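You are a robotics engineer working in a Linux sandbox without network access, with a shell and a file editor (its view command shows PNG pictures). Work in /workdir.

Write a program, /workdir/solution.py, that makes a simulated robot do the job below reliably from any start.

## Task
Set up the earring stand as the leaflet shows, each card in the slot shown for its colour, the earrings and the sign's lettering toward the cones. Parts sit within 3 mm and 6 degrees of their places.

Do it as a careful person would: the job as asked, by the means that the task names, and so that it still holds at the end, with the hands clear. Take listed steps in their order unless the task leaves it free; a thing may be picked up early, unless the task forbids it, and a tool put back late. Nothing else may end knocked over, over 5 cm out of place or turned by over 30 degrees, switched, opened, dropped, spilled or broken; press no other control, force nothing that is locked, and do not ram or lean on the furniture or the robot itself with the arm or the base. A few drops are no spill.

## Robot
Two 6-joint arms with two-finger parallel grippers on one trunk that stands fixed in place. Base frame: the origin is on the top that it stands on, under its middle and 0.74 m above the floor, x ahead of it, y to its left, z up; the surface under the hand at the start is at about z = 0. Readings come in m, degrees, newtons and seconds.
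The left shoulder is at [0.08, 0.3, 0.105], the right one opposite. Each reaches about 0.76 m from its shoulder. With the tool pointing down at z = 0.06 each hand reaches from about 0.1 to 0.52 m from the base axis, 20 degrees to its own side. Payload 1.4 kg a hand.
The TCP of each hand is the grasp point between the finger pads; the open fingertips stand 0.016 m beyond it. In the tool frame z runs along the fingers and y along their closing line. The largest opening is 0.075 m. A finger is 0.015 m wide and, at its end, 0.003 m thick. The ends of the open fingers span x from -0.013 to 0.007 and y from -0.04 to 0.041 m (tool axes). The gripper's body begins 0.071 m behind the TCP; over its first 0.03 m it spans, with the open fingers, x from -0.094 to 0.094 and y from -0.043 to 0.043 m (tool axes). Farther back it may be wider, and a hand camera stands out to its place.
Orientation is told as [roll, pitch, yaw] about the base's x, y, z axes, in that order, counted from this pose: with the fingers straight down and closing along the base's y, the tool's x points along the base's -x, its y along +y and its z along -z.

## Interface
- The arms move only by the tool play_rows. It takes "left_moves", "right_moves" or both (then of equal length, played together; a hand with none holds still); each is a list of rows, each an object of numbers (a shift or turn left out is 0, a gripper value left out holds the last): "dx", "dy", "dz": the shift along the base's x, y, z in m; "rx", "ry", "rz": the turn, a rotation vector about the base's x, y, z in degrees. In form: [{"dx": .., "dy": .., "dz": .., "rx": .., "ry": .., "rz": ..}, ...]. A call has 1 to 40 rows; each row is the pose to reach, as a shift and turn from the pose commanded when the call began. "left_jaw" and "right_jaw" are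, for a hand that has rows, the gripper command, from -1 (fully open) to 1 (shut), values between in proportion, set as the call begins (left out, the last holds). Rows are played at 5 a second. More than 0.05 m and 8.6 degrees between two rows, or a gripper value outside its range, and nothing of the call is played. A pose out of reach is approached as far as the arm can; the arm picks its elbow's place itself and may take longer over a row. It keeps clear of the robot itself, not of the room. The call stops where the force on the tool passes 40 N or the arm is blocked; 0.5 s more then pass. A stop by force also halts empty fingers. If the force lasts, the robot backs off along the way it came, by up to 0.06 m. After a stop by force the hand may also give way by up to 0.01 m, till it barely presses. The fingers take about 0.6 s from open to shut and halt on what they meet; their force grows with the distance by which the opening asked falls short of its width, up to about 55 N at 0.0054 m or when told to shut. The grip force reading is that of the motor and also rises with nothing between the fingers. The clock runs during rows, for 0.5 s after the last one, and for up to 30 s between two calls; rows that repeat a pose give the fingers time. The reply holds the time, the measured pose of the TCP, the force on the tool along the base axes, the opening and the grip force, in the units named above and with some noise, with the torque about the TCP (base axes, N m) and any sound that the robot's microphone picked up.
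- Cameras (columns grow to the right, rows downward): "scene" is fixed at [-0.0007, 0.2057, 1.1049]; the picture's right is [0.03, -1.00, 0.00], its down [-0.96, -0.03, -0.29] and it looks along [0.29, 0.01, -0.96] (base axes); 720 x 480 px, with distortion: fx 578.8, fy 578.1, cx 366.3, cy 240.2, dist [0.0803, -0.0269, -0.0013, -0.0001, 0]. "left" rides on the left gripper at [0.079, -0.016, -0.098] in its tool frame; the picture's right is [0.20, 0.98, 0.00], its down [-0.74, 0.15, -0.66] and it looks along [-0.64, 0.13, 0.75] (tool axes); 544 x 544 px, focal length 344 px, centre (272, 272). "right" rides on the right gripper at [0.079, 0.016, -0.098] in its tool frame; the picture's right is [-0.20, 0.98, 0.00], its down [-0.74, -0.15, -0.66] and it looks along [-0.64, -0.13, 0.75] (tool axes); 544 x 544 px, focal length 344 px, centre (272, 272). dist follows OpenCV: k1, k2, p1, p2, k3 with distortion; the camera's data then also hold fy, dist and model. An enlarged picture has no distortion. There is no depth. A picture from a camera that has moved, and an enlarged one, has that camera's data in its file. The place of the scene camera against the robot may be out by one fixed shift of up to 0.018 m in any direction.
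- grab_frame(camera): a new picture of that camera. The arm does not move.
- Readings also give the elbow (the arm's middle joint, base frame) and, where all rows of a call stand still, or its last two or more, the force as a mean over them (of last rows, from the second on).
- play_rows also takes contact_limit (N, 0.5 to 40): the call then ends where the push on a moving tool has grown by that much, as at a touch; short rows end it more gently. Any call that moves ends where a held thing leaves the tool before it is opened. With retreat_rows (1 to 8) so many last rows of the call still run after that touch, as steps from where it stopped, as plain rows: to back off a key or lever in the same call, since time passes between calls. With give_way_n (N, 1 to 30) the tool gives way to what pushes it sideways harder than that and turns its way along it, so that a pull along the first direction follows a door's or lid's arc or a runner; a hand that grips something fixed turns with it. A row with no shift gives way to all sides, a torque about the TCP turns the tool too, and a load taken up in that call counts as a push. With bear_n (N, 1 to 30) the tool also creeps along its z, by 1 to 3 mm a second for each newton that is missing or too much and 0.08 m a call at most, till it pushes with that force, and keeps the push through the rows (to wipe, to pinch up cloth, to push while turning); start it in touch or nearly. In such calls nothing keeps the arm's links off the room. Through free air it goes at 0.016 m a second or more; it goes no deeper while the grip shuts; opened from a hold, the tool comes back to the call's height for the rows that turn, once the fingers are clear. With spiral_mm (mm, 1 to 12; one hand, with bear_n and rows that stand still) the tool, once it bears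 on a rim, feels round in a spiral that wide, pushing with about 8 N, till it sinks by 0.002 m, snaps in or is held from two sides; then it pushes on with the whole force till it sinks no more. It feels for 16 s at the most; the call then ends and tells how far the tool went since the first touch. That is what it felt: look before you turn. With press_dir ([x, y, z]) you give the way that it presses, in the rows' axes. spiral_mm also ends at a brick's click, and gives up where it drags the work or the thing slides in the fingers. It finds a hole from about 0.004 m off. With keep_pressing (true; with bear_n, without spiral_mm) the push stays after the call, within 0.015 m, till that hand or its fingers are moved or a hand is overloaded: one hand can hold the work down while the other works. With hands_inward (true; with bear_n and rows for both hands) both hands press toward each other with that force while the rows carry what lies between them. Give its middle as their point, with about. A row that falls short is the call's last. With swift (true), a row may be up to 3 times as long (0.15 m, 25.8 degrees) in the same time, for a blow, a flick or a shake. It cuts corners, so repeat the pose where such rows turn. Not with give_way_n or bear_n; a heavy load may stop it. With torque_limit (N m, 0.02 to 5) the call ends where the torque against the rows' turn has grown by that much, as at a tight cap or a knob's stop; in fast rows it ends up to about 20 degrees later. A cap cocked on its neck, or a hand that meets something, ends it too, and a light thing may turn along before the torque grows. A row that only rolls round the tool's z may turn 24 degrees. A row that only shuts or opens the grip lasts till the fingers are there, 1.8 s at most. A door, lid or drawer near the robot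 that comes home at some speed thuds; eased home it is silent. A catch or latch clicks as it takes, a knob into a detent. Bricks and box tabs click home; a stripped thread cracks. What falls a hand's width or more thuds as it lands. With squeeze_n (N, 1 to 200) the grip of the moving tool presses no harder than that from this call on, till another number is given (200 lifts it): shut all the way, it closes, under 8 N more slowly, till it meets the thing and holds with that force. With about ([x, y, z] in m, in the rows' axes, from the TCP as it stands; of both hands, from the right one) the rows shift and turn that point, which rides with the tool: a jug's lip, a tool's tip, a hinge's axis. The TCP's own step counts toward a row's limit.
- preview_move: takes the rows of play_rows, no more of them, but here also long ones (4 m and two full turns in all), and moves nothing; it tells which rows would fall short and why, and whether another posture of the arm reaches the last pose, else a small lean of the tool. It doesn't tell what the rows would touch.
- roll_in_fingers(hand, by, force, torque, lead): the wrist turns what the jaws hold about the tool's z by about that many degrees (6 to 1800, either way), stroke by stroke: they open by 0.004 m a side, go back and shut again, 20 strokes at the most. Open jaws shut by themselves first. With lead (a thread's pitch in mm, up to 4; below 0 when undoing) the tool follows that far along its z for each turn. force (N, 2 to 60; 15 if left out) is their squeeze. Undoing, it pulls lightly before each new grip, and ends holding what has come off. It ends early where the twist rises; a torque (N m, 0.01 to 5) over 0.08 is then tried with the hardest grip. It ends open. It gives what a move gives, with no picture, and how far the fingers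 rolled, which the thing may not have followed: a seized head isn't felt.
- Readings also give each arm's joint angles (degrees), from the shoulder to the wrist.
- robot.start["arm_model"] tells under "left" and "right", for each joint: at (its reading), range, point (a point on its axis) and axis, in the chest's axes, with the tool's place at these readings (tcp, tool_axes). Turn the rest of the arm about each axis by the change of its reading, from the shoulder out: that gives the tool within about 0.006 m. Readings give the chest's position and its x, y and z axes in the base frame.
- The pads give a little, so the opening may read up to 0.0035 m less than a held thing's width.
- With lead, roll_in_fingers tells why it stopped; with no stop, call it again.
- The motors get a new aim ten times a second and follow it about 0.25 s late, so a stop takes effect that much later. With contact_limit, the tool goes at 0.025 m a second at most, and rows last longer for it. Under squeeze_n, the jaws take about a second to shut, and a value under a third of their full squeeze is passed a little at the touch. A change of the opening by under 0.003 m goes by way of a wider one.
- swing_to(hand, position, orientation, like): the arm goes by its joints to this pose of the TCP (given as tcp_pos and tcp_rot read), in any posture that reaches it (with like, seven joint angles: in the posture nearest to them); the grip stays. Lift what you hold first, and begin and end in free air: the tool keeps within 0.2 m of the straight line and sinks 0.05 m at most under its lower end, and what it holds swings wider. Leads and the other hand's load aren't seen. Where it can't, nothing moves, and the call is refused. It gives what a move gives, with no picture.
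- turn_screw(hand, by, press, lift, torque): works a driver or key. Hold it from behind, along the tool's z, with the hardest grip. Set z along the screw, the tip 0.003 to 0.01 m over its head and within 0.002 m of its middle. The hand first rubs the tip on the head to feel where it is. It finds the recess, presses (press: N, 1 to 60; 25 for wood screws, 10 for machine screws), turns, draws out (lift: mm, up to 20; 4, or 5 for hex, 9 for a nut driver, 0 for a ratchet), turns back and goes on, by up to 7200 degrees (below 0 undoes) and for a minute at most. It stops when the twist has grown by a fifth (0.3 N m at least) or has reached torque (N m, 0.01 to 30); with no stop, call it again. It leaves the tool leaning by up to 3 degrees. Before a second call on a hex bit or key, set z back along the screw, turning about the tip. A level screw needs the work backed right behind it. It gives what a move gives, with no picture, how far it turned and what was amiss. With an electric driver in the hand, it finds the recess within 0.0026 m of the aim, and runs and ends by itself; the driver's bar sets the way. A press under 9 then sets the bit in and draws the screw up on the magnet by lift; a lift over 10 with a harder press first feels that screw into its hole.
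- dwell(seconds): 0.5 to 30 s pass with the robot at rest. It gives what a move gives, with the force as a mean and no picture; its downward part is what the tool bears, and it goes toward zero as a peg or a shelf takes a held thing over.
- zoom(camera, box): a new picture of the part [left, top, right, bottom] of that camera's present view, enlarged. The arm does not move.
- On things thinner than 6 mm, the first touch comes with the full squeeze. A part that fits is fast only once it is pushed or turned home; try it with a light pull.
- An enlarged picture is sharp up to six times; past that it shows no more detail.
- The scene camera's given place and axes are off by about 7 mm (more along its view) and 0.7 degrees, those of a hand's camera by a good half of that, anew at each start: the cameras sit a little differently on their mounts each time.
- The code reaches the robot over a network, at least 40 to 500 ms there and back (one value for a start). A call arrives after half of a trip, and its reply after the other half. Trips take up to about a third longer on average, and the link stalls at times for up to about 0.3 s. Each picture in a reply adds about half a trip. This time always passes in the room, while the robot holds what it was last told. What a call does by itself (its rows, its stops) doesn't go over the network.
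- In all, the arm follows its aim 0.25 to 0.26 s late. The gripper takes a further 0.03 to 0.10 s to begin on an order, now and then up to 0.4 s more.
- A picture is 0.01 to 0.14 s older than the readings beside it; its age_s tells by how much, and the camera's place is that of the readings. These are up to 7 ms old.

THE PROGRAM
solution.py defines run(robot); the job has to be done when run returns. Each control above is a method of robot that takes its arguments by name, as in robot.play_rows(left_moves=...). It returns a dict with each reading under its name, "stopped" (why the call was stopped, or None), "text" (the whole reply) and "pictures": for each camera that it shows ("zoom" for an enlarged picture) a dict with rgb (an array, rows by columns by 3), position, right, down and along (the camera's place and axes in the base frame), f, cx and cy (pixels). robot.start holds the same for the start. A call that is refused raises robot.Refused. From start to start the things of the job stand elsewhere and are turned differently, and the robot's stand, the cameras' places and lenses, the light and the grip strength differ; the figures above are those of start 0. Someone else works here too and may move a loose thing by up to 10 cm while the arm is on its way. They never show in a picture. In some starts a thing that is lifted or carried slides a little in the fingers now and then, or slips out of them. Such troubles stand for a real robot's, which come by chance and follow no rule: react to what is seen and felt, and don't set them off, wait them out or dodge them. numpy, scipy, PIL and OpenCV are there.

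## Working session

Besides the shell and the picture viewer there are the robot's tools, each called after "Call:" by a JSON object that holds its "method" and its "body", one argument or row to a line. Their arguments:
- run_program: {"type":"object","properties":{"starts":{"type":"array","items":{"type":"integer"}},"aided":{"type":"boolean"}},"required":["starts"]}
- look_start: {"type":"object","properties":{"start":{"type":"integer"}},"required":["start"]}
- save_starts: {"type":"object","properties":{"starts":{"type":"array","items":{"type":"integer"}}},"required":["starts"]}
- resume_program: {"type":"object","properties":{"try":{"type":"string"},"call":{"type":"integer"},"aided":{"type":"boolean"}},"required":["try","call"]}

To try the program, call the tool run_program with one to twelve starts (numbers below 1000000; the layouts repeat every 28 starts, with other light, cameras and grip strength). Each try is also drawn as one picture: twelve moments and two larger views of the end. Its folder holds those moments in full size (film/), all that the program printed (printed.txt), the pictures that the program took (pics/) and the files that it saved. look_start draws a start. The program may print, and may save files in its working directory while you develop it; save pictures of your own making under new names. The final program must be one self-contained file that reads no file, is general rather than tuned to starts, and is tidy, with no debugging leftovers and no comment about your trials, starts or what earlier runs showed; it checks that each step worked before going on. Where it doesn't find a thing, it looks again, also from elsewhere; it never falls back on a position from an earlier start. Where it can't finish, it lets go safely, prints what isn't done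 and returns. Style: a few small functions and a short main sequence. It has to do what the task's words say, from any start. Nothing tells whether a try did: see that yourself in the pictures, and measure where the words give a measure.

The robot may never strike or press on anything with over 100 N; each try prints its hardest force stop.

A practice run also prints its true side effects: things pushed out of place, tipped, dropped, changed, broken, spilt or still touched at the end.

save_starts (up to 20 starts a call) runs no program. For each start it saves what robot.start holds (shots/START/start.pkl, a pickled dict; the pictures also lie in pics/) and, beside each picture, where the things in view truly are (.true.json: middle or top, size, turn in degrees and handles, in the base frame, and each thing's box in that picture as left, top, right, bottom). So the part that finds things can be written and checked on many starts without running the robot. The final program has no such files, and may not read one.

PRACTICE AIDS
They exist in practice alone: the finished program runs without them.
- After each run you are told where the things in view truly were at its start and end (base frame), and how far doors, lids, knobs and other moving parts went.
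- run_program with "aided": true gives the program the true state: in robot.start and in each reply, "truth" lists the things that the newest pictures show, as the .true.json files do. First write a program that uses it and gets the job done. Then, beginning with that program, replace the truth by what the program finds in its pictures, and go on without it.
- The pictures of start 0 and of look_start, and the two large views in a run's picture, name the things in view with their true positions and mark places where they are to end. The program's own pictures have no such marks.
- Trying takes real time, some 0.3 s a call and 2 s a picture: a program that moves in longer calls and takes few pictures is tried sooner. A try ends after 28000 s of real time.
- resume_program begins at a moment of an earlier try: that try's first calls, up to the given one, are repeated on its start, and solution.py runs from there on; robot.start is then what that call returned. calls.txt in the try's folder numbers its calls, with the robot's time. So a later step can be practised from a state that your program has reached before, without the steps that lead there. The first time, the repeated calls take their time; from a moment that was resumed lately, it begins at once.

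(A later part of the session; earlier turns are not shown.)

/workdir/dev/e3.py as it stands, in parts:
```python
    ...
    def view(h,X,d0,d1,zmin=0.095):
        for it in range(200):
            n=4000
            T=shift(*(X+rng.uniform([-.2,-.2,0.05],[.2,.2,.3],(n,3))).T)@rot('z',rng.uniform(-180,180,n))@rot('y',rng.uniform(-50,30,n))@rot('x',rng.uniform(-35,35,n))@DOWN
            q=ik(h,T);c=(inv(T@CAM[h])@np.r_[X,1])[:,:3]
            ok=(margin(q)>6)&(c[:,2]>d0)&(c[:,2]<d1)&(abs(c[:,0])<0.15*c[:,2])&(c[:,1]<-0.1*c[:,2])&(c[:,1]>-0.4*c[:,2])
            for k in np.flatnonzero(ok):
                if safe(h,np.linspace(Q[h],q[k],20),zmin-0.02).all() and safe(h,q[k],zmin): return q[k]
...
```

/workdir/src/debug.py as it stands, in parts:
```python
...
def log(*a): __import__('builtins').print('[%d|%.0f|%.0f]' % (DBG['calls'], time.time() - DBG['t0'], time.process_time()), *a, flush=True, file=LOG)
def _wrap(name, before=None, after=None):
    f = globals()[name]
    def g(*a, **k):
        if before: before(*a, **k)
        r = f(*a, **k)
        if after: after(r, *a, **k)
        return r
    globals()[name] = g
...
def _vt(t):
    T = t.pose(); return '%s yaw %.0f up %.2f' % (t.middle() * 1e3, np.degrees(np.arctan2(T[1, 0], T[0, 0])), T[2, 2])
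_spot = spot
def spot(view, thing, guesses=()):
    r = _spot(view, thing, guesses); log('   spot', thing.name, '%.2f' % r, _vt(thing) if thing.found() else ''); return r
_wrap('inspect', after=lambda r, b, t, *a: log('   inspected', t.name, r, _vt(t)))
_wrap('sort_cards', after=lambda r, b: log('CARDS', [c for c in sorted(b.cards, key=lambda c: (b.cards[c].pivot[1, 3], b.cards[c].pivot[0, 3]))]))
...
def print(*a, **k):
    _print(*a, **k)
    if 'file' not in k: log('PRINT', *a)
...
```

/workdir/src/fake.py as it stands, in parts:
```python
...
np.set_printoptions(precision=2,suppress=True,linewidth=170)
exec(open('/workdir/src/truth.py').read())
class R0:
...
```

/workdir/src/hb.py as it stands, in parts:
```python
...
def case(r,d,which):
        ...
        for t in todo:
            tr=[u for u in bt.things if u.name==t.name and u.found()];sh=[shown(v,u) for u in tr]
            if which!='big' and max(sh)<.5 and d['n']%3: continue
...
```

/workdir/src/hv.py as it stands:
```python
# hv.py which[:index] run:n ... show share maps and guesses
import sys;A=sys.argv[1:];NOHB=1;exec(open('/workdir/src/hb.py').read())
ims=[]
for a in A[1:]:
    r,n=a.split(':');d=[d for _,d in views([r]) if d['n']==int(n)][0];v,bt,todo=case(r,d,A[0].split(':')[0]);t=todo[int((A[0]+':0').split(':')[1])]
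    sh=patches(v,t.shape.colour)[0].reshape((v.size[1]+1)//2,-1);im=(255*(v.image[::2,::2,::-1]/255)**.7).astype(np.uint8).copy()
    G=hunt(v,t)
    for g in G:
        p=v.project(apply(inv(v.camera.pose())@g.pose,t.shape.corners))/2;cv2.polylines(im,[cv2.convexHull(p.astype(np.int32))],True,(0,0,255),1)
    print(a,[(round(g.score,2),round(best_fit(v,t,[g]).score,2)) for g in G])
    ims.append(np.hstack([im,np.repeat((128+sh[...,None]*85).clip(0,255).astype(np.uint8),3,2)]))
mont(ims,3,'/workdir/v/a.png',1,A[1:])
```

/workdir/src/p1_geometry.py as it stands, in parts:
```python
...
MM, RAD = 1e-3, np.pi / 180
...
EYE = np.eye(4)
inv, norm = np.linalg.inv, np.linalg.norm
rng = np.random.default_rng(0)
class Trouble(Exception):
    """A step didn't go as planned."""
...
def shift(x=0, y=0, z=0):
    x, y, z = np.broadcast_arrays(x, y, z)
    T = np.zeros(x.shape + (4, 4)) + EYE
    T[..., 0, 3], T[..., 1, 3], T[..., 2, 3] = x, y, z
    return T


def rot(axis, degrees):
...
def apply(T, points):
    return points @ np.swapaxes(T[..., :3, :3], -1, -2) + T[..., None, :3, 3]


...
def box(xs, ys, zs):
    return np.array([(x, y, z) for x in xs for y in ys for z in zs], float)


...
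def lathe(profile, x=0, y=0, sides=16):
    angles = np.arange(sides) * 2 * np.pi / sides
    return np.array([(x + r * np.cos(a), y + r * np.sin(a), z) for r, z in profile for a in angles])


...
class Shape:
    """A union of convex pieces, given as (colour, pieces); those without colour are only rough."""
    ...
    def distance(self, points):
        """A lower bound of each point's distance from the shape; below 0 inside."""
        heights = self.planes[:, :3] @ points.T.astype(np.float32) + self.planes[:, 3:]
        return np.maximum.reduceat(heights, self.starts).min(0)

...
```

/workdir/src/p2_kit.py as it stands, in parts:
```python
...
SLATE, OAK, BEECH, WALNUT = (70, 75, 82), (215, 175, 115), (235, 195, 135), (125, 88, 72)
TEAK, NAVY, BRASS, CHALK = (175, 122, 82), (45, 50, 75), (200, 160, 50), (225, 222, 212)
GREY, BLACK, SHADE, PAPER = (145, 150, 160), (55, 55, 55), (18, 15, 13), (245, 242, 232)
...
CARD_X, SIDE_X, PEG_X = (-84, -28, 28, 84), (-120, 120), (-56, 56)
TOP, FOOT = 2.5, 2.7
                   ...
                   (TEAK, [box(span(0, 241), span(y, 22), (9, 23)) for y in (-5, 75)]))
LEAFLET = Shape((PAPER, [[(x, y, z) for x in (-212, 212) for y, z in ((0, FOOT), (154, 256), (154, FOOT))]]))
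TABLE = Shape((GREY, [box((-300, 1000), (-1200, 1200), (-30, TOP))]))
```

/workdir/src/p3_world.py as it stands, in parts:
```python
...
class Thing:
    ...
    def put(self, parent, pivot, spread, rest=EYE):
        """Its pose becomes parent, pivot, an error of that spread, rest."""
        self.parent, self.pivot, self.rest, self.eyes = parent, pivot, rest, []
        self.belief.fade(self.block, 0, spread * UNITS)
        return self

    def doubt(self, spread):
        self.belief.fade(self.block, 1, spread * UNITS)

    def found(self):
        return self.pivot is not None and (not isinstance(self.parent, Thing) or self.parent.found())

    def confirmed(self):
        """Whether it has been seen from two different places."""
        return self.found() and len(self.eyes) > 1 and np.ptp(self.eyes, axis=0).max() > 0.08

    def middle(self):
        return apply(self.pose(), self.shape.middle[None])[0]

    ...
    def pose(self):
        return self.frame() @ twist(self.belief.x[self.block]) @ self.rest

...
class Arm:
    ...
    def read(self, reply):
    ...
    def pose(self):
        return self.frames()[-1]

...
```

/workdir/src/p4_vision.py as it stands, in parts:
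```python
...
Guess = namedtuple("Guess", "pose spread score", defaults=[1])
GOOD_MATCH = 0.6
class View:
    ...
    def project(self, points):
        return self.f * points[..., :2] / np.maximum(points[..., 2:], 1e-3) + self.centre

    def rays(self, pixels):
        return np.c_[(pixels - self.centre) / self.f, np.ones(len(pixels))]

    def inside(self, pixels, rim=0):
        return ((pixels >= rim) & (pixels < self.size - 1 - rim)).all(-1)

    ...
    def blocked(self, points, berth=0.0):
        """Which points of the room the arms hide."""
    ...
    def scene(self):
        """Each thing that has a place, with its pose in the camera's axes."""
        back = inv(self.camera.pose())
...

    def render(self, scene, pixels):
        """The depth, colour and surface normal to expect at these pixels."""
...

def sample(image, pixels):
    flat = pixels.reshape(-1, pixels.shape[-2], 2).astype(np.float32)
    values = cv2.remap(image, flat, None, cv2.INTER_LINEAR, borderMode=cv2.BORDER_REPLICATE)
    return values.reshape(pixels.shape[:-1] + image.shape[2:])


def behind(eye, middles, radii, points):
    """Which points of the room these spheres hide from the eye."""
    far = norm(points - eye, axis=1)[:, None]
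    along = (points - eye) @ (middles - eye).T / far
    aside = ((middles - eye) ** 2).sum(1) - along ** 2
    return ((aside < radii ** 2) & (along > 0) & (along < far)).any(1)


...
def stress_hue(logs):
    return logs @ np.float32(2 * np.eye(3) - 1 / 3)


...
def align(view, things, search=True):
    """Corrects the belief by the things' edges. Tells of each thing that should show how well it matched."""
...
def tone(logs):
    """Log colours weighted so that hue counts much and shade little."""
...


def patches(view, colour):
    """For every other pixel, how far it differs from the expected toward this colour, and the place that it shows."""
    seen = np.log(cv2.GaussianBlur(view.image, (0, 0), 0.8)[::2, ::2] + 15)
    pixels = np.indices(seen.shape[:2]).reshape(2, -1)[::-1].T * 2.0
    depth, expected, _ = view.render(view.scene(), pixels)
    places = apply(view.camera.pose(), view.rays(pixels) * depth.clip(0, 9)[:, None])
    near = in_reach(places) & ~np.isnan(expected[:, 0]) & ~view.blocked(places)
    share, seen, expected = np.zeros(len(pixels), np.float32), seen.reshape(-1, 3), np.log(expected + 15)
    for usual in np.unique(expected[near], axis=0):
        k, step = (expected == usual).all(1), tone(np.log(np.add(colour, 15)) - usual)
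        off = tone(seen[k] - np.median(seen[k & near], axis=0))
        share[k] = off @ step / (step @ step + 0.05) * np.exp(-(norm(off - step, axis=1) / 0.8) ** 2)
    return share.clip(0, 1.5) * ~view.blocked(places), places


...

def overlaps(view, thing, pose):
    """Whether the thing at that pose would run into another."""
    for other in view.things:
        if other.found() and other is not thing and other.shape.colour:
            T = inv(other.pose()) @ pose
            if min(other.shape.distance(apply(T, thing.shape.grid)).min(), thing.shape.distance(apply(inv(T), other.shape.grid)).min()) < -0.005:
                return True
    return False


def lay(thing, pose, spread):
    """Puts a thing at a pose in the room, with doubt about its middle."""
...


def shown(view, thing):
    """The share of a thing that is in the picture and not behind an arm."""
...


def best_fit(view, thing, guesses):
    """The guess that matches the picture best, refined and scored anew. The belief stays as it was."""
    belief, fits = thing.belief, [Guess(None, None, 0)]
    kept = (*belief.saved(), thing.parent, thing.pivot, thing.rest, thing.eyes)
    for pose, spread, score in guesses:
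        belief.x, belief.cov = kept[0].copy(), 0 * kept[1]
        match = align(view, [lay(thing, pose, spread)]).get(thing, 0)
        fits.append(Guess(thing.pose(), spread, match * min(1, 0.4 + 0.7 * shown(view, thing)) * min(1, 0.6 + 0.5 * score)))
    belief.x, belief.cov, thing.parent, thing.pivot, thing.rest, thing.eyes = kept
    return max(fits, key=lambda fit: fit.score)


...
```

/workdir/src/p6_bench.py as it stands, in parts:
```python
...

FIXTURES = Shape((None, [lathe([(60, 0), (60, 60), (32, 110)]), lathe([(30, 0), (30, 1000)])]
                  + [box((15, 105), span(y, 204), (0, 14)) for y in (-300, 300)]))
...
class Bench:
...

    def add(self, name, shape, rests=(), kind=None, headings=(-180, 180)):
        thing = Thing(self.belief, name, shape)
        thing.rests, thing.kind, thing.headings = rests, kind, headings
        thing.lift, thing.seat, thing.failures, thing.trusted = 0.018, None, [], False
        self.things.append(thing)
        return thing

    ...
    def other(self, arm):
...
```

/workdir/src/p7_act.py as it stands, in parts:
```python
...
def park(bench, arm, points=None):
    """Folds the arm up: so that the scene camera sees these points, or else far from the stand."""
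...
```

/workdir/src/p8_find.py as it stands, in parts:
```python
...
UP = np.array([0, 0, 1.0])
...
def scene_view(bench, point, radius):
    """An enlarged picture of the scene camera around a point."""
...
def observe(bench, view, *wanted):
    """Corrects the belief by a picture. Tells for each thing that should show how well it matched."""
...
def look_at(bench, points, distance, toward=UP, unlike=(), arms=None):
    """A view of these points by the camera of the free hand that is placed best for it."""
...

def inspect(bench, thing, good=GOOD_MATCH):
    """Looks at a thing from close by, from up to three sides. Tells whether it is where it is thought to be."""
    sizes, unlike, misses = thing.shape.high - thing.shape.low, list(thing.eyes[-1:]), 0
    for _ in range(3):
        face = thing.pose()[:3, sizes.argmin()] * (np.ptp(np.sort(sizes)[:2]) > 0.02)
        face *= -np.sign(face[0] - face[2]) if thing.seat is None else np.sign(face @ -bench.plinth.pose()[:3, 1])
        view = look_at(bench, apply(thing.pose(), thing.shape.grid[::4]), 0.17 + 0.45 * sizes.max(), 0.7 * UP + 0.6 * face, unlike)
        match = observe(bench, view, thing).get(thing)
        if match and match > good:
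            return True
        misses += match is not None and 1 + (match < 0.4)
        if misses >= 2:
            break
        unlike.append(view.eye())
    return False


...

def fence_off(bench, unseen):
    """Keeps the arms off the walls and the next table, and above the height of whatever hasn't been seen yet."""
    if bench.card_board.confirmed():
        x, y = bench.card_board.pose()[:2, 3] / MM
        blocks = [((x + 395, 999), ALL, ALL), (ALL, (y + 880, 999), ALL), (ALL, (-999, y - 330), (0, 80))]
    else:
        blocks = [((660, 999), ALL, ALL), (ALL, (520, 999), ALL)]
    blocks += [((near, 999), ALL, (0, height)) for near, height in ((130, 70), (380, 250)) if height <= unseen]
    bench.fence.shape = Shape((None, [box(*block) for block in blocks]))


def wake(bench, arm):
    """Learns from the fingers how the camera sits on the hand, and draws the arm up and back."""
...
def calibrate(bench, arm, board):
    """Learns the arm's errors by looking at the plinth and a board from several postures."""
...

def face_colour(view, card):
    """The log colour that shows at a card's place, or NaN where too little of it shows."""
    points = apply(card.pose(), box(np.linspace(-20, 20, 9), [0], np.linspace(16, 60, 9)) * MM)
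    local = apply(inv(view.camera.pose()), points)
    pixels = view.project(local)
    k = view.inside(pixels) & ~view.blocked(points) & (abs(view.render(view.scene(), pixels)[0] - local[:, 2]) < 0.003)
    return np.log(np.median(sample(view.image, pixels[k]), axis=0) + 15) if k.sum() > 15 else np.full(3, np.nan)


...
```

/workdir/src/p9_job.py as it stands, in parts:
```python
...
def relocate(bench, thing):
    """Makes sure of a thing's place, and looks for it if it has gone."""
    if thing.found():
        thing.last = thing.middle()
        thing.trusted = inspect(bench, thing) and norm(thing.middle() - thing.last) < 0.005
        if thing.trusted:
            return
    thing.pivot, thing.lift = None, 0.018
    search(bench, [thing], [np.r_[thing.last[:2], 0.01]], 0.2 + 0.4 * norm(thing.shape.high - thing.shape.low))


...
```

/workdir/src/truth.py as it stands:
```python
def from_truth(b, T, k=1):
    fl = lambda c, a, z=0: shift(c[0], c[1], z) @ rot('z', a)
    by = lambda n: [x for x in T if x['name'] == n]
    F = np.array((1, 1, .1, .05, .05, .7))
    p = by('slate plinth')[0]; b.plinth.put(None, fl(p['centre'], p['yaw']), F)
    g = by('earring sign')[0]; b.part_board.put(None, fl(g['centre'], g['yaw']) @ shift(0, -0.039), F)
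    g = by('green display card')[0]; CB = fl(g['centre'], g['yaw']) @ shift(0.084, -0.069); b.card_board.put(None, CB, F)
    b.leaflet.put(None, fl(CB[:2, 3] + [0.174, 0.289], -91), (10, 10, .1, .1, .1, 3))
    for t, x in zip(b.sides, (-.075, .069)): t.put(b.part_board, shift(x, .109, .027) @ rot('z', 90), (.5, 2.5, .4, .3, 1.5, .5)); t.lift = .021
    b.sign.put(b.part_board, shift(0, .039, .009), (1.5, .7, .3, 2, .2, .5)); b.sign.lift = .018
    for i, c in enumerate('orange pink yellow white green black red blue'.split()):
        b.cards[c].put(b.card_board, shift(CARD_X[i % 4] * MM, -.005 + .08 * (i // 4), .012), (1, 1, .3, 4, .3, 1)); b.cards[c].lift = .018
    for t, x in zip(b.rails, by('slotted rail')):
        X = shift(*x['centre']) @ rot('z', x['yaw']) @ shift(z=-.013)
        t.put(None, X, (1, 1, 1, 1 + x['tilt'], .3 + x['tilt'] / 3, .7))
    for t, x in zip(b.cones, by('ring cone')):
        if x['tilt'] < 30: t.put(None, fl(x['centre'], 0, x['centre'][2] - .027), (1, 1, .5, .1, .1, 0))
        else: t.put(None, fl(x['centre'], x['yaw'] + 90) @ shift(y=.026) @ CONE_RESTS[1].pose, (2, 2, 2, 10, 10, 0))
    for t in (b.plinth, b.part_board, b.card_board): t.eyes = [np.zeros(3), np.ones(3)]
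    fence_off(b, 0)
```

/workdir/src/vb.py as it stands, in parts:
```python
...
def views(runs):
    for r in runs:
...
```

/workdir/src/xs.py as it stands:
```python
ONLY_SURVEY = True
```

View /workdir/v/a.png

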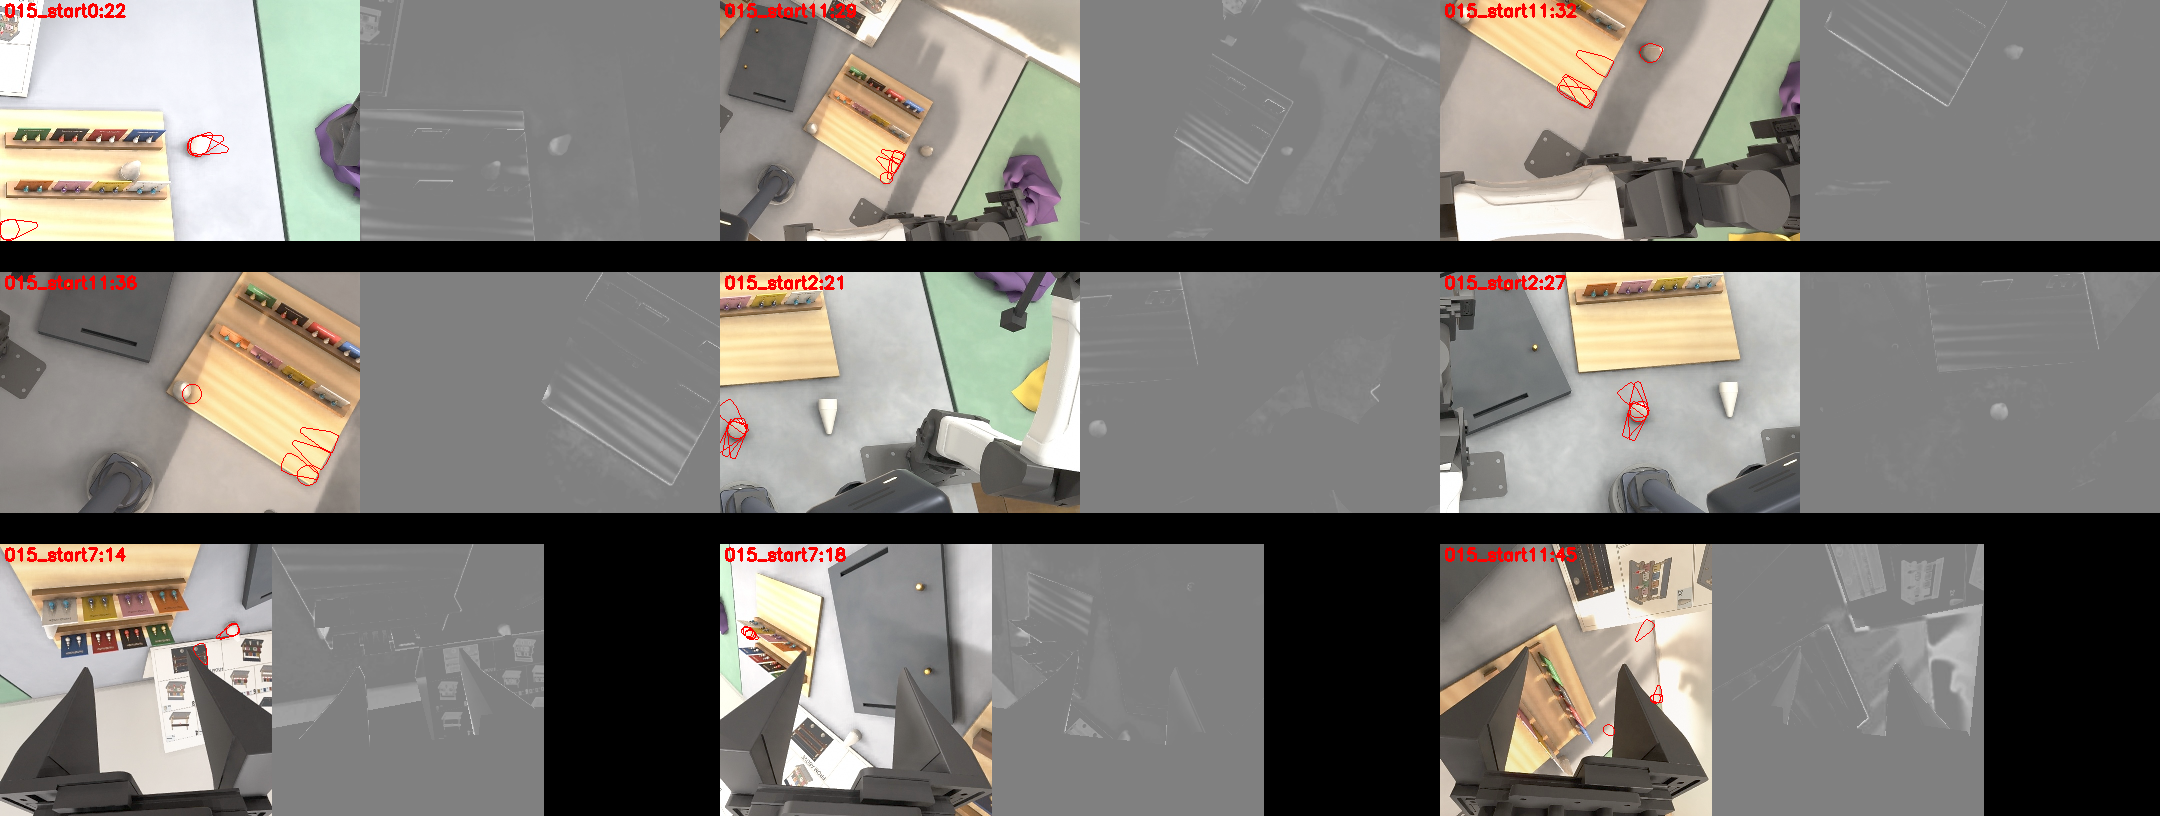

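```bash
cd /workdir/src; python - <<'E'
s=open('p4_vision.py').read()
a=s.index('def patches');b=s.index('def overlaps')
s=s[:a]+'''def clues(view, colour):
    """For every other pixel: the place that it shows, whether a thing could rest there, how far its colour leans from
    the expected toward this one, and the edges that nothing known explains (as vectors of twice their angle)."""
    logs = np.log(cv2.GaussianBlur(view.image, (0, 0), 0.9) + 15)
    down, across = [part[::2, ::2] for part in np.gradient(stress_hue(logs), axis=(0, 1))]
    edges = np.dstack([(across ** 2 - down ** 2).sum(2), 2 * (across * down).sum(2)]) / ((across ** 2 + down ** 2).sum(2, keepdims=True) + 0.002)
    size, seen = edges.shape[:2], logs[::2, ::2].reshape(-1, 3)
    pixels = np.indices(size).reshape(2, -1)[::-1].T * 2.0
    depth, expected, normals = view.render(view.scene(), pixels)
    places = apply(view.camera.pose(), view.rays(pixels) * depth.clip(0, 9)[:, None])
    plain = ~np.isnan(expected[:, 0]) & ~view.blocked(places) & np.isin(expected[:, 0], [c[0] for c in (GREY, SLATE, BEECH, TEAK, WALNUT)])
    level = plain & in_reach(places) & (normals @ view.camera.pose()[2, :3] > 0.9) & (places[:, 2] < 0.03)
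    known = cv2.morphologyEx(np.nan_to_num(expected[:, 0]).reshape(size), cv2.MORPH_GRADIENT, np.ones((5, 5))) > 0
    share, expected = np.zeros(len(pixels), np.float32), np.log(expected + 15)
    for usual in np.unique(expected[level], axis=0):
        k, step = (expected == usual).all(1) & plain, tone(np.log(np.add(colour, 15)) - usual)
        off = tone(seen[k] - np.median(seen[k & level], axis=0))
        along = off @ step / (step @ step + 0.05)
        share[k] = along * np.exp(-(norm(off - along[:, None] * step, axis=1) / 0.7) ** 2)
    return places, level, share.reshape(size).clip(-2, 2), np.float32(edges * (plain.reshape(size) & ~known)[..., None])


def in_reach(points):
    return (abs(points[..., :2] - [0.33, 0.1]) < [0.33, 0.65]).all(-1)


def rim(shape, berth):
    """Points on a shape's outer edges, the normals of their faces, and points that far along, inside and outside."""
    a, b, first, second = np.moveaxis(shape.edges, 1, 0)
    run = np.cumsum(norm(b - a, axis=1) * norm(first - second, axis=1).clip(0.6, None))
    k = np.searchsorted(run, np.linspace(0, run[-1], 400, endpoint=False))
    points, normals = a[k] + (np.arange(400)[:, None] * 0.618 % 1) * (b - a)[k], np.array([first[k], second[k]])
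    along = berth * (b - a)[k] / norm((b - a)[k], axis=1, keepdims=True)
    out = berth * normals.sum(0) / (1 + (normals[0] * normals[1]).sum(1, keepdims=True))
    k = np.flatnonzero((shape.distance(points + out / 9) > berth / 10) & (shape.distance(points + 2 * normals[0] * berth) > berth))
    k = k[::len(k) // 100 + 1]
    return normals[:, k], np.float32([points, points + along, points - out, points + out])[:, k]


def rim_scores(view, shape, poses, berth, share, edges):
    """How well the shape's outline at each pose lies on edges, with its colour inside and another outside."""
    normals, points = rim(shape, berth)
    T = np.float32(inv(view.camera.pose()) @ poses)
    eyes = -np.einsum("nji,nj->ni", T[:, :3, :3], T[:, :3, 3])
    rows, columns = np.nonzero(np.not_equal(*[eyes @ normal.T > (points[0] * normal).sum(1) for normal in normals]))
    on, along, inner, outer = [np.float32(view.project(apply(T, each)[rows, columns])) / 2 + 1 for each in points]
    blur = max(0.8, 0.25 * berth * view.f / np.median(T[:, 2, 3]))
    field = np.pad(cv2.GaussianBlur(edges, (0, 0), blur) * (0.5 + blur), ((1, 1), (1, 1), (0, 0)))
    (dx, dy), seen = (along - on).T, sample(field, on)
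    lying = (seen[:, 0] * (dy ** 2 - dx ** 2) - 2 * seen[:, 1] * dx * dy) / (dx ** 2 + dy ** 2 + 1e-9)
    inner, outer = [sample(np.pad(share, 1), each) for each in (inner, outer)]
    scores = np.tanh(2 * lying) + 0.5 * np.tanh(4 * (inner - outer)) + 0.25 * inner.clip(0, 0.7)
    return np.bincount(rows, scores, len(poses)) / (np.bincount(rows, minlength=len(poses)) + 1)


def hunt(view, thing, count=5):
    """Guesses at where the thing rests, from unexpected edges and colours in the picture."""
    shape, (places, level, share, edges) = thing.shape, clues(view, thing.shape.colour)
    eye, sizes, k = view.eye(), shape.high - shape.low, np.flatnonzero(level)
    if len(k) < 100:
        return []
    busy = cv2.GaussianBlur(norm(edges, axis=2), (0, 0), min(40, 0.15 * np.median(sizes) * view.f / np.median(norm(places[k] - eye, axis=1))))
    odds = (busy * (0.3 + share.clip(0, 0.7))).ravel()[k].astype(float) ** 1.5 + 1e-9
    k, ways = rng.choice(k, 20000, p=odds / odds.sum()), rng.integers(len(thing.rests), size=20000)
    rests = np.array([rest.pose for rest in thing.rests]) @ shift(*shape.middle)
    heights = np.where(places[k, 2] < 0.004, 0, places[k, 2]) + rests[ways, 2, 3]
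    rests[:, :3, 3] = 0
    middles = places[k] + (eye - places[k]) * ((heights - places[k, 2]) / (eye[2] - places[k, 2]))[:, None]
    trials = np.c_[middles, rng.uniform(*thing.headings, len(k)), ways]

    def centred(trials):
        return shift(*trials[:, :3].T) @ rot("z", trials[:, 3].clip(*thing.headings)) @ rests[trials[:, 4].astype(int)]

    for berth in np.median(sizes) * np.array([0.2, 0.15, 0.12, 0.1]) / (1 + np.median(sizes) / 0.3):
        poses = centred(trials)
        scores = rim_scores(view, shape, poses @ shift(*-shape.middle), berth, share, edges)
        order, best, end = np.argsort(-scores), [], np.diag(sizes / 2)[[sizes.argmax()]]
        ends = apply(poses, end)[:, 0]
        while len(order) and len(best) < 5 * count:
            best.append(order[0])
            order = order[(abs(apply(inv(poses[order[0]]), ends[order]) - end) / (sizes + 0.01)).max(1) > 0.25]
        guesses = [Guess(poses[i] @ shift(*-shape.middle), thing.rests[int(trials[i, 4])].spread, scores[i]) for i in best]
        trials = np.repeat(trials[best], 100, axis=0)
        noise = rng.normal(size=(len(trials), 4)) * rng.random((len(trials), 1)) * (np.arange(len(trials)) % 100 > 0)[:, None]
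        trials[:, [0, 1, 3]] += noise[:, :3] * berth * [1.5, 1.5, 3 / sizes.max() / RAD]
        trials[:, :2] += centred(trials)[:, :2, sizes.argmax()] * noise[:, 3:] * sizes.max() / 8
    return [guess for guess in guesses if guess.score > 0.3 and not overlaps(view, thing, guess.pose)][:count]


'''+s[b:]
a=s.index('def sample');b=s.index('def behind(')
s=s[:a]+'''def sample(image, pixels):
    flat = np.resize(pixels.astype(np.float32), (pixels.size // 2048 + 1, 1024, 2))
    values = cv2.remap(image, flat, None, cv2.INTER_LINEAR, borderMode=cv2.BORDER_REPLICATE)
    return values.reshape((-1,) + image.shape[2:])[:pixels.size // 2].reshape(pixels.shape[:-1] + image.shape[2:])


'''+s[b:]
s=s.replace('''        fits.append(Guess(thing.pose(), spread, match * min(1, 0.4 + 0.7 * shown(view, thing)) * min(1, 0.6 + 0.5 * score)))''','''        if not overlaps(view, thing, thing.pose()):
            fits.append(Guess(thing.pose(), spread, match * min(1, 0.4 + 0.7 * shown(view, thing)) * min(1, 0.6 + 0.5 * score)))''')
s=s.replace("if other.found() and other is not thing and other.shape.colour:","if other.found() and thing not in (other, other.parent) and other.shape.colour:")
open('p4_vision.py','w').write(s)
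s=open('p6_bench.py').read()
s=s.replace("lathe([(30, 0), (30, 1000)])","lathe([(30, 0), (30, 550)])").replace("headings=(-180, 180)","headings=(-360, 360)")
open('p6_bench.py','w').write(s)
s=open('hv.py').read()
s=s.replace("sh=patches(v,t.shape.colour)[0].reshape((v.size[1]+1)//2,-1);","_,lv,sh,ed=clues(v,t.shape.colour);").replace("np.repeat((128+sh[...,None]*85).clip(0,255).astype(np.uint8),3,2)","(np.dstack([100+sh*85+100*norm(ed,axis=2),100+sh*85,100+sh*85+20*lv.reshape(sh.shape)])).clip(0,255).astype(np.uint8)").replace("[(round(g.score,2),round(best_fit(v,t,[g]).score,2)) for g in G]","*['%.0f/%.0f'%(100*best_fit(v,t,[g]).score,100*g.score) for g in G]")
open('hv.py','w').write(s)
E
cat > hb.sh <<'E'
export OMP_NUM_THREADS=1; R=$(cd ../runs; ls -d $@); (python hb.py big $R > /tmp/h1.txt 2>&1; python hb.py rail $R > /tmp/h2.txt 2>&1) & python hb.py cone $R > /tmp/h3.txt 2>&1; wait; cat /tmp/h[123].txt
E
bash hb.sh '015_*'
```

```text
card board scene n 9 found 1.00 >.8 0.78 t 2.9 miss 
    false t7:8(63/116) t7:1(60/77) t0:18(60/57) 11:4(58/70) t2:1(55/96) t7:5(52/114) 11:12(52/61)
leaflet scene n 9 found 0.67 >.8 0.11 t 3.1 miss t7:1(46/96) t7:5(47/109) t7:8(48/107)
    false 11:1(51/88) 11:7(38/83) t2:1(34/81) 11:12(34/78) t0:1(34/76) 11:28(32/74) 11:29(30/93)
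part board scene n 7 found 0.86 >.8 0.86 t 2.8 miss t0:1(56/102)
    false 11:7(62/128) t7:8(61/115) t0:18(58/84) 11:12(57/143) 11:1(54/136) t0:1(54/129) 11:29(53/143)
plinth scene n 9 found 1.00 >.8 0.67 t 3.1 miss 
    false t0:18(78/118) 11:12(78/89) t2:1(77/127) 11:4(77/82) 11:1(77/152) 11:7(72/141) t7:8(66/100)
rail scene n 15 found 0.87 >.8 0.87 t 3.8 miss t7:21(0/0) t7:22(0/0)
    false t0:17(77/90) t7:21(68/111) 11:25(59/92) 11:39(59/95) t2:30(58/49) t0:24(55/56) t2:24(49/46)
rail hand n 25 found 0.72 >.8 0.60 t 3.2 miss t0:14(0/0) t0:15(0/0) t0:16(0/0) 11:21(0/0) 11:30(0/0) t2:19(0/0) t7:23(0/0)
    false 11:30(89/122) t0:16(80/118) t7:23(74/96) t2:13(71/68) 11:21(68/106) 11:24(68/78) t2:16(57/82)
cone scene n 22 found 0.86 >.8 0.68 t 3.3 miss t2:18(0/0) t2:21(0/0) t2:27(0/0)
    false t2:18(93/105) t0:18(76/111) t7:25(73/109) t7:27(70/136) t7:22(69/139) 11:39(60/114) 11:29(57/83)
cone hand n 43 found 0.56 >.8 0.44 t 2.6 miss t0:12(0/0) 11:14(0/0) 11:17(0/0) 11:18(0/0) 11:45(0/0) 11:49(0/0) t2:12(0/0) t2:14(0/0) t2:34(0/0) t2:34(0/0) t7:12(0/0) t7:13(0/0) t7:14(0/0) t7:17(0/0) t7:18(0/0) t7:18(0/0) t7:20(0/0) t7:24(0/0) t7:29(0/0)
    false t7:13(83/103) 11:33(78/90) 11:21(73/94) 11:30(72/54) t2:22(67/94) 11:44(67/77) t2:36(67/84)
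```

```bash
cd /workdir/src; export OMP_NUM_THREADS=1; python hv.py cone 015_start2:{18,21,27} 015_start7:{13,18,25}; cp ../v/a.png /tmp/1.png; python hv.py rail 015_start7:21 015_start0:{17,16}; cp ../v/a.png /tmp/2.png; python hv.py big:3 015_start7:{1,5} 015_start11:1; python -c "
import cv2,numpy as np
I=[cv2.imread(f) for f in ('/tmp/1.png','/tmp/2.png','/workdir/v/a.png')];w=max(i.shape[1] for i in I)
cv2.imwrite('/workdir/v/a.png',np.vstack([np.pad(i,((0,0),(0,w-i.shape[1]),(0,0))) for i in I]))"
```

```text
015_start2:18 0/123 0/97 0/84 61/78 41/78
015_start2:21 79/133 26/74 38/72 20/71 33/68
015_start2:27 89/138 26/75 29/71 32/68 27/68
015_start7:13 82/118 44/106 90/103 65/102 34/97
015_start7:18 30/81 24/79 49/72 35/70 23/70
015_start7:25 72/149 66/134 48/123 75/109 45/105
015_start7:21 0/135 0/129 0/117 0/112 0/111
015_start0:17 0/97 78/95 74/81 83/78 79/76
015_start0:16 85/142 87/136 71/115 84/107 69/106
015_start7:1 46/95 27/66 43/66 24/64 50/63
015_start7:5 46/107 68/75 24/74 24/69 15/68
015_start11:1 78/99 53/88 73/70 48/69 48/69
```

View /workdir/v/a.png

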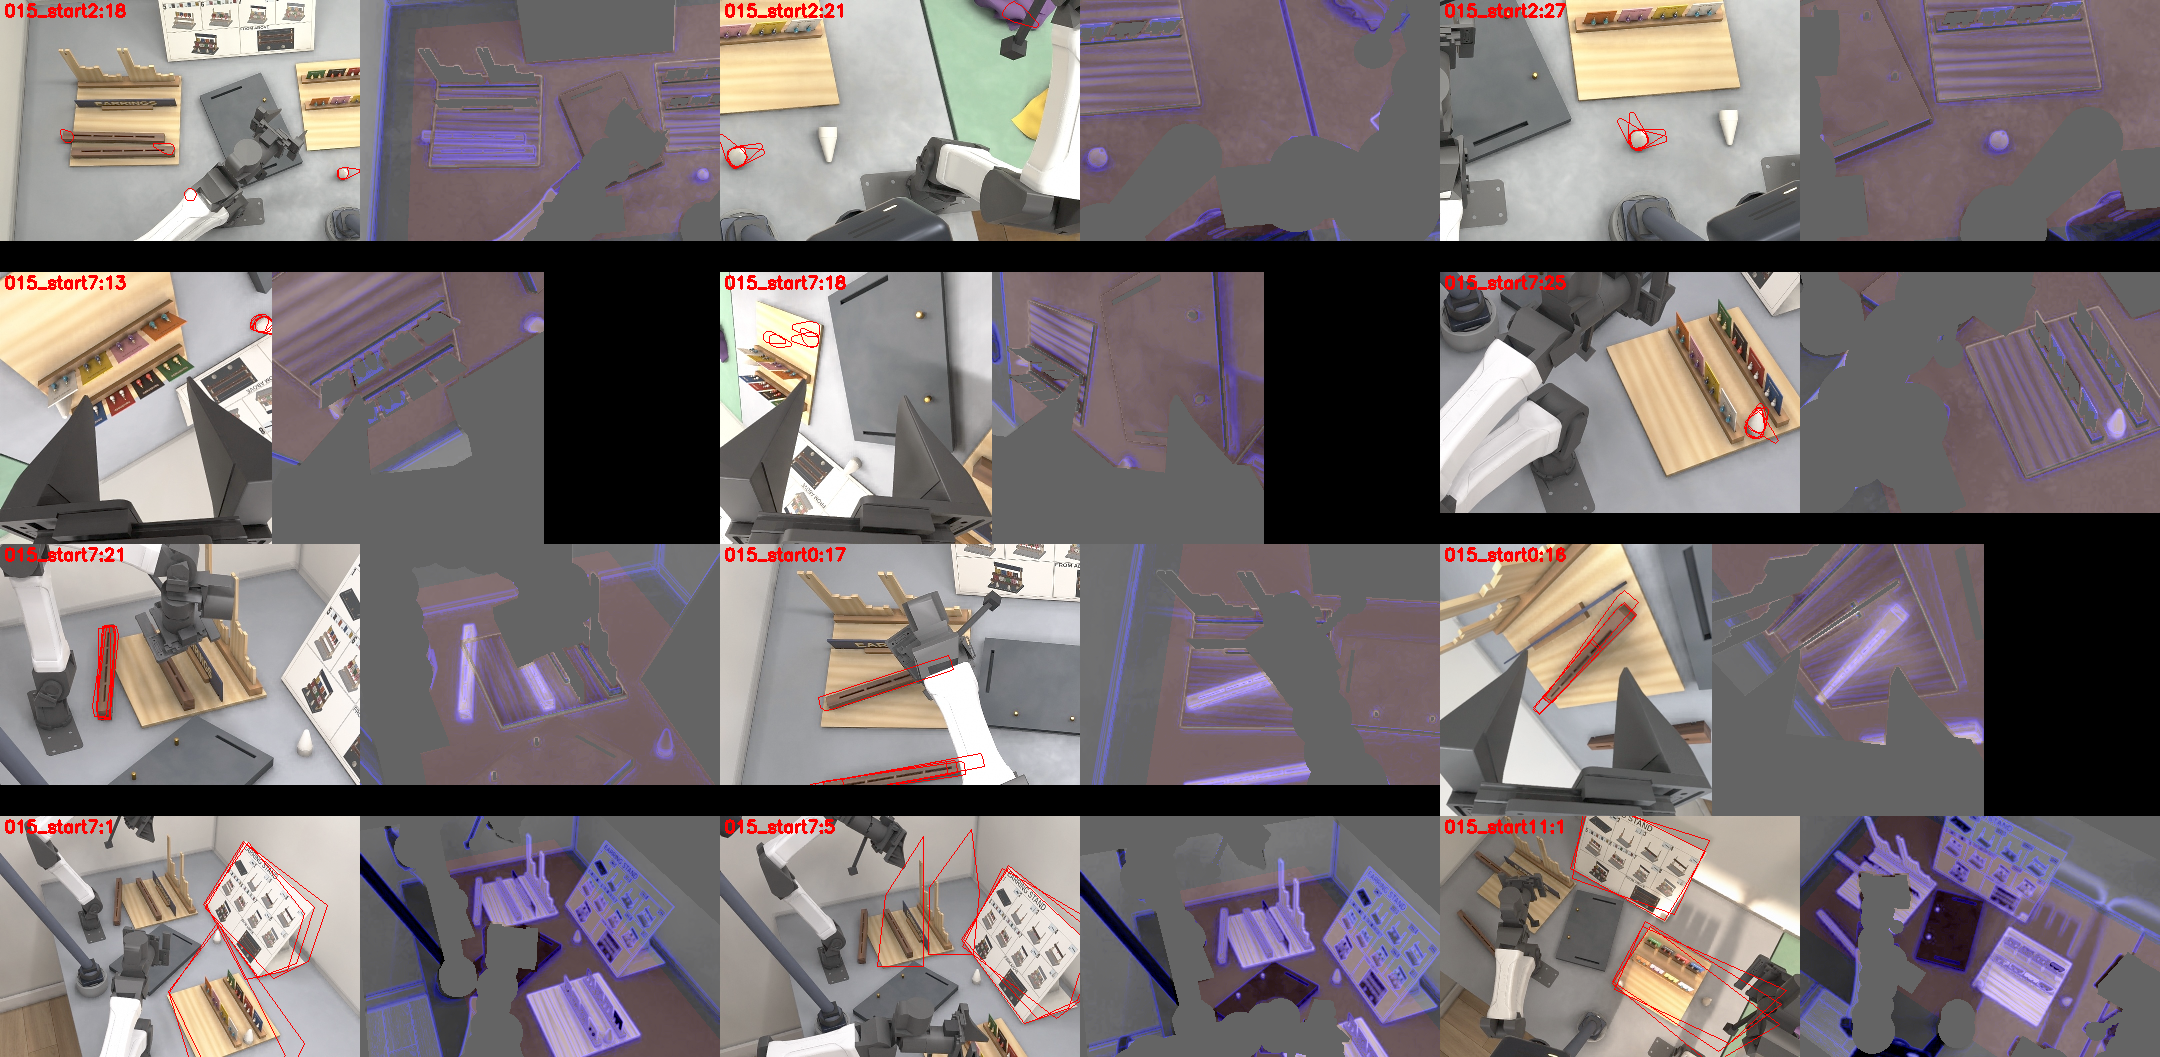

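```bash
cd /workdir/src; python - <<'E'
def sub(f,a,b):
    s=open(f).read();assert s.count(a)==1,(f,a,s.count(a));open(f,'w').write(s.replace(a,b))
def between(f,a,b,new):
    s=open(f).read();i=s.index(a);j=s.index(b,i) if b else len(s);open(f,'w').write(s[:i]+new+s[j:])
between('p2_kit.py','LEAFLET =','TABLE =','''LEAFLET = Shape((PAPER, [[(x, y + back, z) for x in (-212, 212) for y, z in ((0, FOOT), (154, 256)) for back in (0, 1)]]),
                (None, [[(x, y, z) for x in (-190, 190) for y, z in ((5, FOOT), (150, 240), (150, FOOT))]]))
''')
sub('p6_bench.py',"[lathe([(60, 0), (60, 60), (32, 110)]), lathe([(30, 0), (30, 550)])]\n                  + [box","[lathe([(60, 0), (60, 60), (32, 110)])] + [box")
between('p4_vision.py','def overlaps','def lay','''def overlaps(view, thing, pose):
    """Whether the thing at that pose would share its room with another."""
    def within(a, T, b):
        return np.mean(b.distance(apply(T, a.middle + 0.7 * (a.grid - a.middle))) < 0) > 0.15

    others = [other for other in view.things if other.found() and thing not in (other, other.parent) and other.shape.colour]
    return any(within(thing.shape, inv(other.pose()) @ pose, other.shape) or within(other.shape, inv(pose) @ other.pose(), thing.shape)
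               for other in others)


''')
between('p4_vision.py','def spot(',None,'''def spot(view, things, guesses=()):
    """Places those of the things that show in the picture, the plainest first, and returns them."""
    placed, left = [], list(things)
    while left:
        sorts = {thing.shape: thing for thing in left}.values()
        fits = [(best_fit(view, thing, [*guesses, *hunt(view, thing)]), thing) for thing in sorts]
        for fit, thing in sorted(fits, key=lambda pair: -pair[0].score):
            if fit.score > GOOD_MATCH and not overlaps(view, thing, fit.pose):
                align(view, [lay(thing, fit.pose, (60, 60, *fit.spread[2:5], 15 * bool(fit.spread[5])))], search=False)
                thing.eyes = [view.eye()]
                placed.append(thing)
        shapes = [thing.shape for thing in sorts if thing in placed]
        left = [thing for thing in left if thing.shape in shapes and thing not in placed]
    return placed


def turned_about(thing):
    middle = shift(*thing.shape.middle)
    return middle @ rot("z", 180) @ inv(middle)


def face_right(view, thing):
    """Turns a thing about in the belief if it matches the picture better that way."""
    scores = [best_fit(view, thing, [Guess(thing.pose() @ turn, (3, 3, 1, 0.5, 0.5, 1))]).score for turn in (EYE, turned_about(thing))]
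    if scores[1] > max(scores[0] + 0.1, 0.8):
        thing.rest = thing.rest @ turned_about(thing)
        thing.doubt((3, 3, 0, 0, 0, 1))
''')
between('p8_find.py','def inspect','def fence_off','''def close_view(bench, thing, unlike):
    """A view of a thing's broad face from close by; the place that it is taken from is added to unlike."""
    sizes = thing.shape.high - thing.shape.low
    face = thing.pose()[:3, sizes.argmin()] * (np.ptp(np.sort(sizes)[:2]) > 0.02)
    face *= np.sign(face @ (-bench.plinth.pose()[:3, 1] if thing.seat else [-1, 0, 1]))
    view = look_at(bench, apply(thing.pose(), thing.shape.grid[::4]), 0.17 + 0.45 * sizes.max(), 0.7 * UP + 0.6 * face, unlike)
    unlike.append(view.eye())
    return view


def inspect(bench, thing):
    """Looks at a thing from up to three sides. Tells whether it is where it is thought to be."""
    unlike, misses = [], 0
    for _ in range(3):
        match = observe(bench, close_view(bench, thing, unlike), thing).get(thing)
        if match and match > 0.7:
            return True
        misses += match is not None and 1 + (match < 0.4)
        if misses >= 2:
            break
    return False


def looks(bench, middle, spread, radius):
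    """Views by the scene camera and by the hands' cameras, always of the likely places that have been seen least."""
    spots = box(np.linspace(0.04, 0.62, 16), np.linspace(-0.48, 0.66, 30), [0.025])
    needs = np.outer([1, 0.3], np.exp(-(((spots[:, :2] - middle[:2]) / spread) ** 2).sum(1) / 2) + 0.02)
    near, unlike = cdist(spots, spots) < radius, []
    while True:
        by_hand, k = np.unravel_index(np.argmax(needs ** 2 @ near), needs.shape)
        odds = needs[by_hand] * near[k]
        area = rng.choice(spots, 100, p=odds / odds.sum())
        needs[by_hand, near[k]] *= 0.6
        try:
            for arm in bench.arms[:2 - 2 * by_hand]:
                park(bench, arm, area)
            view = look_at(bench, area, 0.2 + radius / 2, unlike=unlike) if by_hand else scene_view(bench, area.mean(0), radius)
        except Trouble as trouble:
            print("Looking elsewhere:", trouble)
            view = scene_view(bench, area.mean(0), radius)
        unlike.append(view.eye())
        shows = view.inside(view.project(apply(inv(view.camera.pose()), spots)), 30) & ~view.blocked(spots, 0.01) & near[k]
        needs[:, shows] *= np.where(np.arange(2) == by_hand, 0.3, 0.7)[:, None]
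        yield view


def search(bench, things, middle, spread, radius):
    """Looks for things till each has been spotted in one picture and then seen plainly from close by."""
    wide, spotted, unlike, near_misses = looks(bench, middle, spread, radius), [], [], np.full((1, 3), np.inf)
    for _ in range(40):
        if not spotted:
            view = next(wide)
            observe(bench, view)
            spotted = spot(view, [thing for thing in things if not thing.found()])
        else:
            thing = spotted.pop(0)
            view = close_view(bench, thing, unlike)
            match = observe(bench, view, thing).get(thing, 0)
            earlier = np.sum(norm(near_misses - thing.middle(), axis=1) < 0.015)
            if match < max(0.84 - 0.06 * earlier, 0.7) or overlaps(view, thing, thing.pose()):
                near_misses = np.vstack([near_misses] + [thing.middle()] * int(match > GOOD_MATCH))
                guess, thing.pivot = Guess(thing.pose(), thing.rests[0].spread), None
                spotted += spot(view, [thing], [guess])
        if not spotted and all(thing.found() for thing in things):
            return
    for thing in spotted:
        thing.pivot = None
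    raise Trouble("not found: " + ", ".join(thing.name for thing in things if not thing.found()))


''')
sub('p8_find.py',"    bench.fence.shape = Shape((None, [box(*block) for block in blocks]))","    bench.fence.shape = Shape((None, [box(*block) for block in blocks] + [lathe([(30, 0), (30, 1000)])]))")
sub('p8_find.py',"    if bench.card_board.confirmed():","    if bench.card_board.found():")
between('p3_world.py','    def confirmed','    def middle','')
between('p8_find.py','def face_colour',None,'''def colour_costs(view, cards):
    """How badly each card's colour, in any light, fits what shows at each card's place."""
    gains, costs = np.linspace(-1.2, 1, 23), np.zeros((len(cards), len(cards)))
    lit = np.log(np.minimum(np.array([card.shape.colour for card in cards])[:, None] * np.exp(gains)[:, None], 255) + 15)
    for place, card in enumerate(cards):
        points = apply(card.pose(), box(np.linspace(-20, 20, 9), [0], np.linspace(16, 60, 9)) * MM)
        local = apply(inv(view.camera.pose()), points)
        pixels, slant = view.project(local), (view.eye() - card.middle()) @ card.pose()[:3, 1] / local[0, 2]
        k = view.inside(pixels) & ~view.blocked(points) & (abs(view.render(view.scene(), pixels)[0] - local[:, 2]) < 0.004)
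        if k.sum() > 20 and abs(slant) > 0.3:
            seen = np.log(np.median(sample(view.image, pixels[k]), axis=0) + 15)
            costs[:, place] = (((lit - seen) ** 2).sum(2) / 0.15 ** 2 + (gains / 0.5) ** 2).min(1)
    return costs.clip(0, 20)


def assign(costs):
    """The cheapest place for each row, and by how much the next best assignment is dearer."""
    rows, places = linear_sum_assignment(costs)
    barred = [costs + 1e6 * np.outer(rows == row, rows == place) for row, place in zip(rows, places)]
    return places, min(each[linear_sum_assignment(each)].sum() for each in barred) - costs[rows, places].sum()


def sort_cards(bench):
    """Tells by their colours which card stands where in the racks."""
    cards, costs, unlike = list(bench.cards.values()), 0, []
    for count in range(7):
        view = look_at(bench, np.array([card.middle() for card in cards]), 0.3, 0.7 * (UP - bench.card_board.pose()[:3, 1]), unlike)
        unlike.append(view.eye())
        if observe(bench, view, bench.card_board).get(bench.card_board, 0) > GOOD_MATCH:
            costs += colour_costs(view, cards)
            places, margin = assign(costs)
            if count and margin > 14 - 2 * count:
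                for card, pivot in zip(cards, [cards[place].pivot for place in places]):
                    card.pivot = pivot
                return observe(bench, view, *cards)
    raise Trouble("the cards' colours couldn't be told apart")


def plain_view(bench, thing, radius):
    """A view of a thing by the scene camera, with the arms out of the way."""
    for arm in bench.arms:
        park(bench, arm, apply(thing.pose(), thing.shape.grid))
    return scene_view(bench, thing.middle(), radius)


def survey(bench):
    """Finds everything on the table."""
    for arm in bench.arms:
        wake(bench, arm)
    fence_off(bench, 250)
    search(bench, [bench.plinth, bench.part_board, bench.card_board, bench.leaflet], (0.35, 0.1), (0.15, 0.4), 0.45)
    fence_off(bench, 70)
    face_right(plain_view(bench, bench.plinth, 0.2), bench.plinth)
    calibrate(bench, bench.arms[1], bench.card_board)
    sort_cards(bench)
    calibrate(bench, bench.arms[0], bench.part_board)
    view = close_view(bench, bench.sides[0], [])
    observe(bench, view, *bench.sides, bench.sign)
    for side in bench.sides:
        face_right(view, side)
    search(bench, bench.rails, bench.part_board.middle(), 0.25, 0.3)
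    search(bench, bench.cones, bench.card_board.middle(), 0.25, 0.2)
    fence_off(bench, 0)

''')
sub('p9_job.py',"[np.r_[thing.last[:2], 0.01]], 0.2 + 0.4 * norm(thing.shape.high - thing.shape.low))","thing.last, 0.1, 0.17 + 0.4 * norm(thing.shape.high - thing.shape.low))")
between('debug.py','def spot(','_wrap(\'inspect\'','''def spot(view, things, guesses=()):
    r = _spot(view, things, guesses); log('   spotted', *[t.name + ' ' + _vt(t) for t in r]); return r
_wrap('best_fit', after=lambda r, v, t, g: log('     fit', t.name, '%.2f' % r.score))
_wrap('assign', after=lambda r, c: log('   assign', r))
''')
sub('truth.py',"t.put(None, fl(x['centre'], x['yaw'] + 90) @ shift(y=.026)","t.put(None, fl(x['centre'], x['yaw'] + 90) @ shift(y=.026)")
E
sed -i "s/^    tr=\[u for u/XX/" hb.py; cat > cb.py <<'E'
# colour benchmark
import sys;A=sys.argv[1:];NOHB=1;exec(open('/workdir/src/hb.py').read())
for r in A:
    V=[d for _,d in views([r])];last={n:T for n,T,p in V[-1]['things']};out=[];tot=0
    for d in V:
        if d['cam']=='scene': continue
        v,bt,todo=case(r,d,'rail')
        if not todo: continue
        cards=[t for t in v.things if t.name.endswith(' card')];CB=[t for t in v.things if t.name=='card board'][0].pose()
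        for i,c in enumerate('orange pink yellow white green black red blue'.split()): [t for t in cards if t.name==c+' card'][0].put(None,CB@shift(CARD_X[i%4]*MM,-.005+.08*(i//4),.012),np.zeros(6))
        C=colour_costs(v,cards)
        if (C>0).any(0).sum()>3: p,m=assign(C);tot=tot+C;out.append('%d:%d%s%.0f'%(d['n'],(C>0).any(0).sum(),'+' if (p==range(8)).all() else '-',m))
    print(r,*out,assign(tot),'\n',np.diag(tot)/len(out))
E
export OMP_NUM_THREADS=1; python cb.py $(cd ../runs; ls -d 015_*); ./build.sh overlay.py debug.py xs.py
```

```text
015_start0 12:8+7 (array([0, 1, 2, 3, 4, 5, 6, 7]), np.float64(6.739828766201043)) 
 [2.23 5.44 2.05 2.87 2.41 1.19 5.09 2.53]
015_start11 14:6-0 17:4-0 18:8-0 19:8-0 20:8-0 47:7-0 (array([0, 1, 2, 3, 4, 5, 6, 7]), np.float64(6.858850590427664)) 
 [11.83  9.71  3.35  3.49  3.    1.08  5.74  2.39]
015_start2 12:4-0 (array([0, 1, 5, 3, 4, 7, 6, 2]), np.float64(0.0)) 
 [0.   7.25 0.   1.78 1.48 0.   4.58 0.  ]
015_start7 13:8+7 14:8+7 15:8+7 16:8+7 18:7-0 (array([0, 1, 2, 3, 4, 5, 6, 7]), np.float64(32.87322862539915)) 
 [ 2.54 11.39  1.44  3.    2.56  1.66  4.02  4.04]
1887 /workdir/solution.py
```

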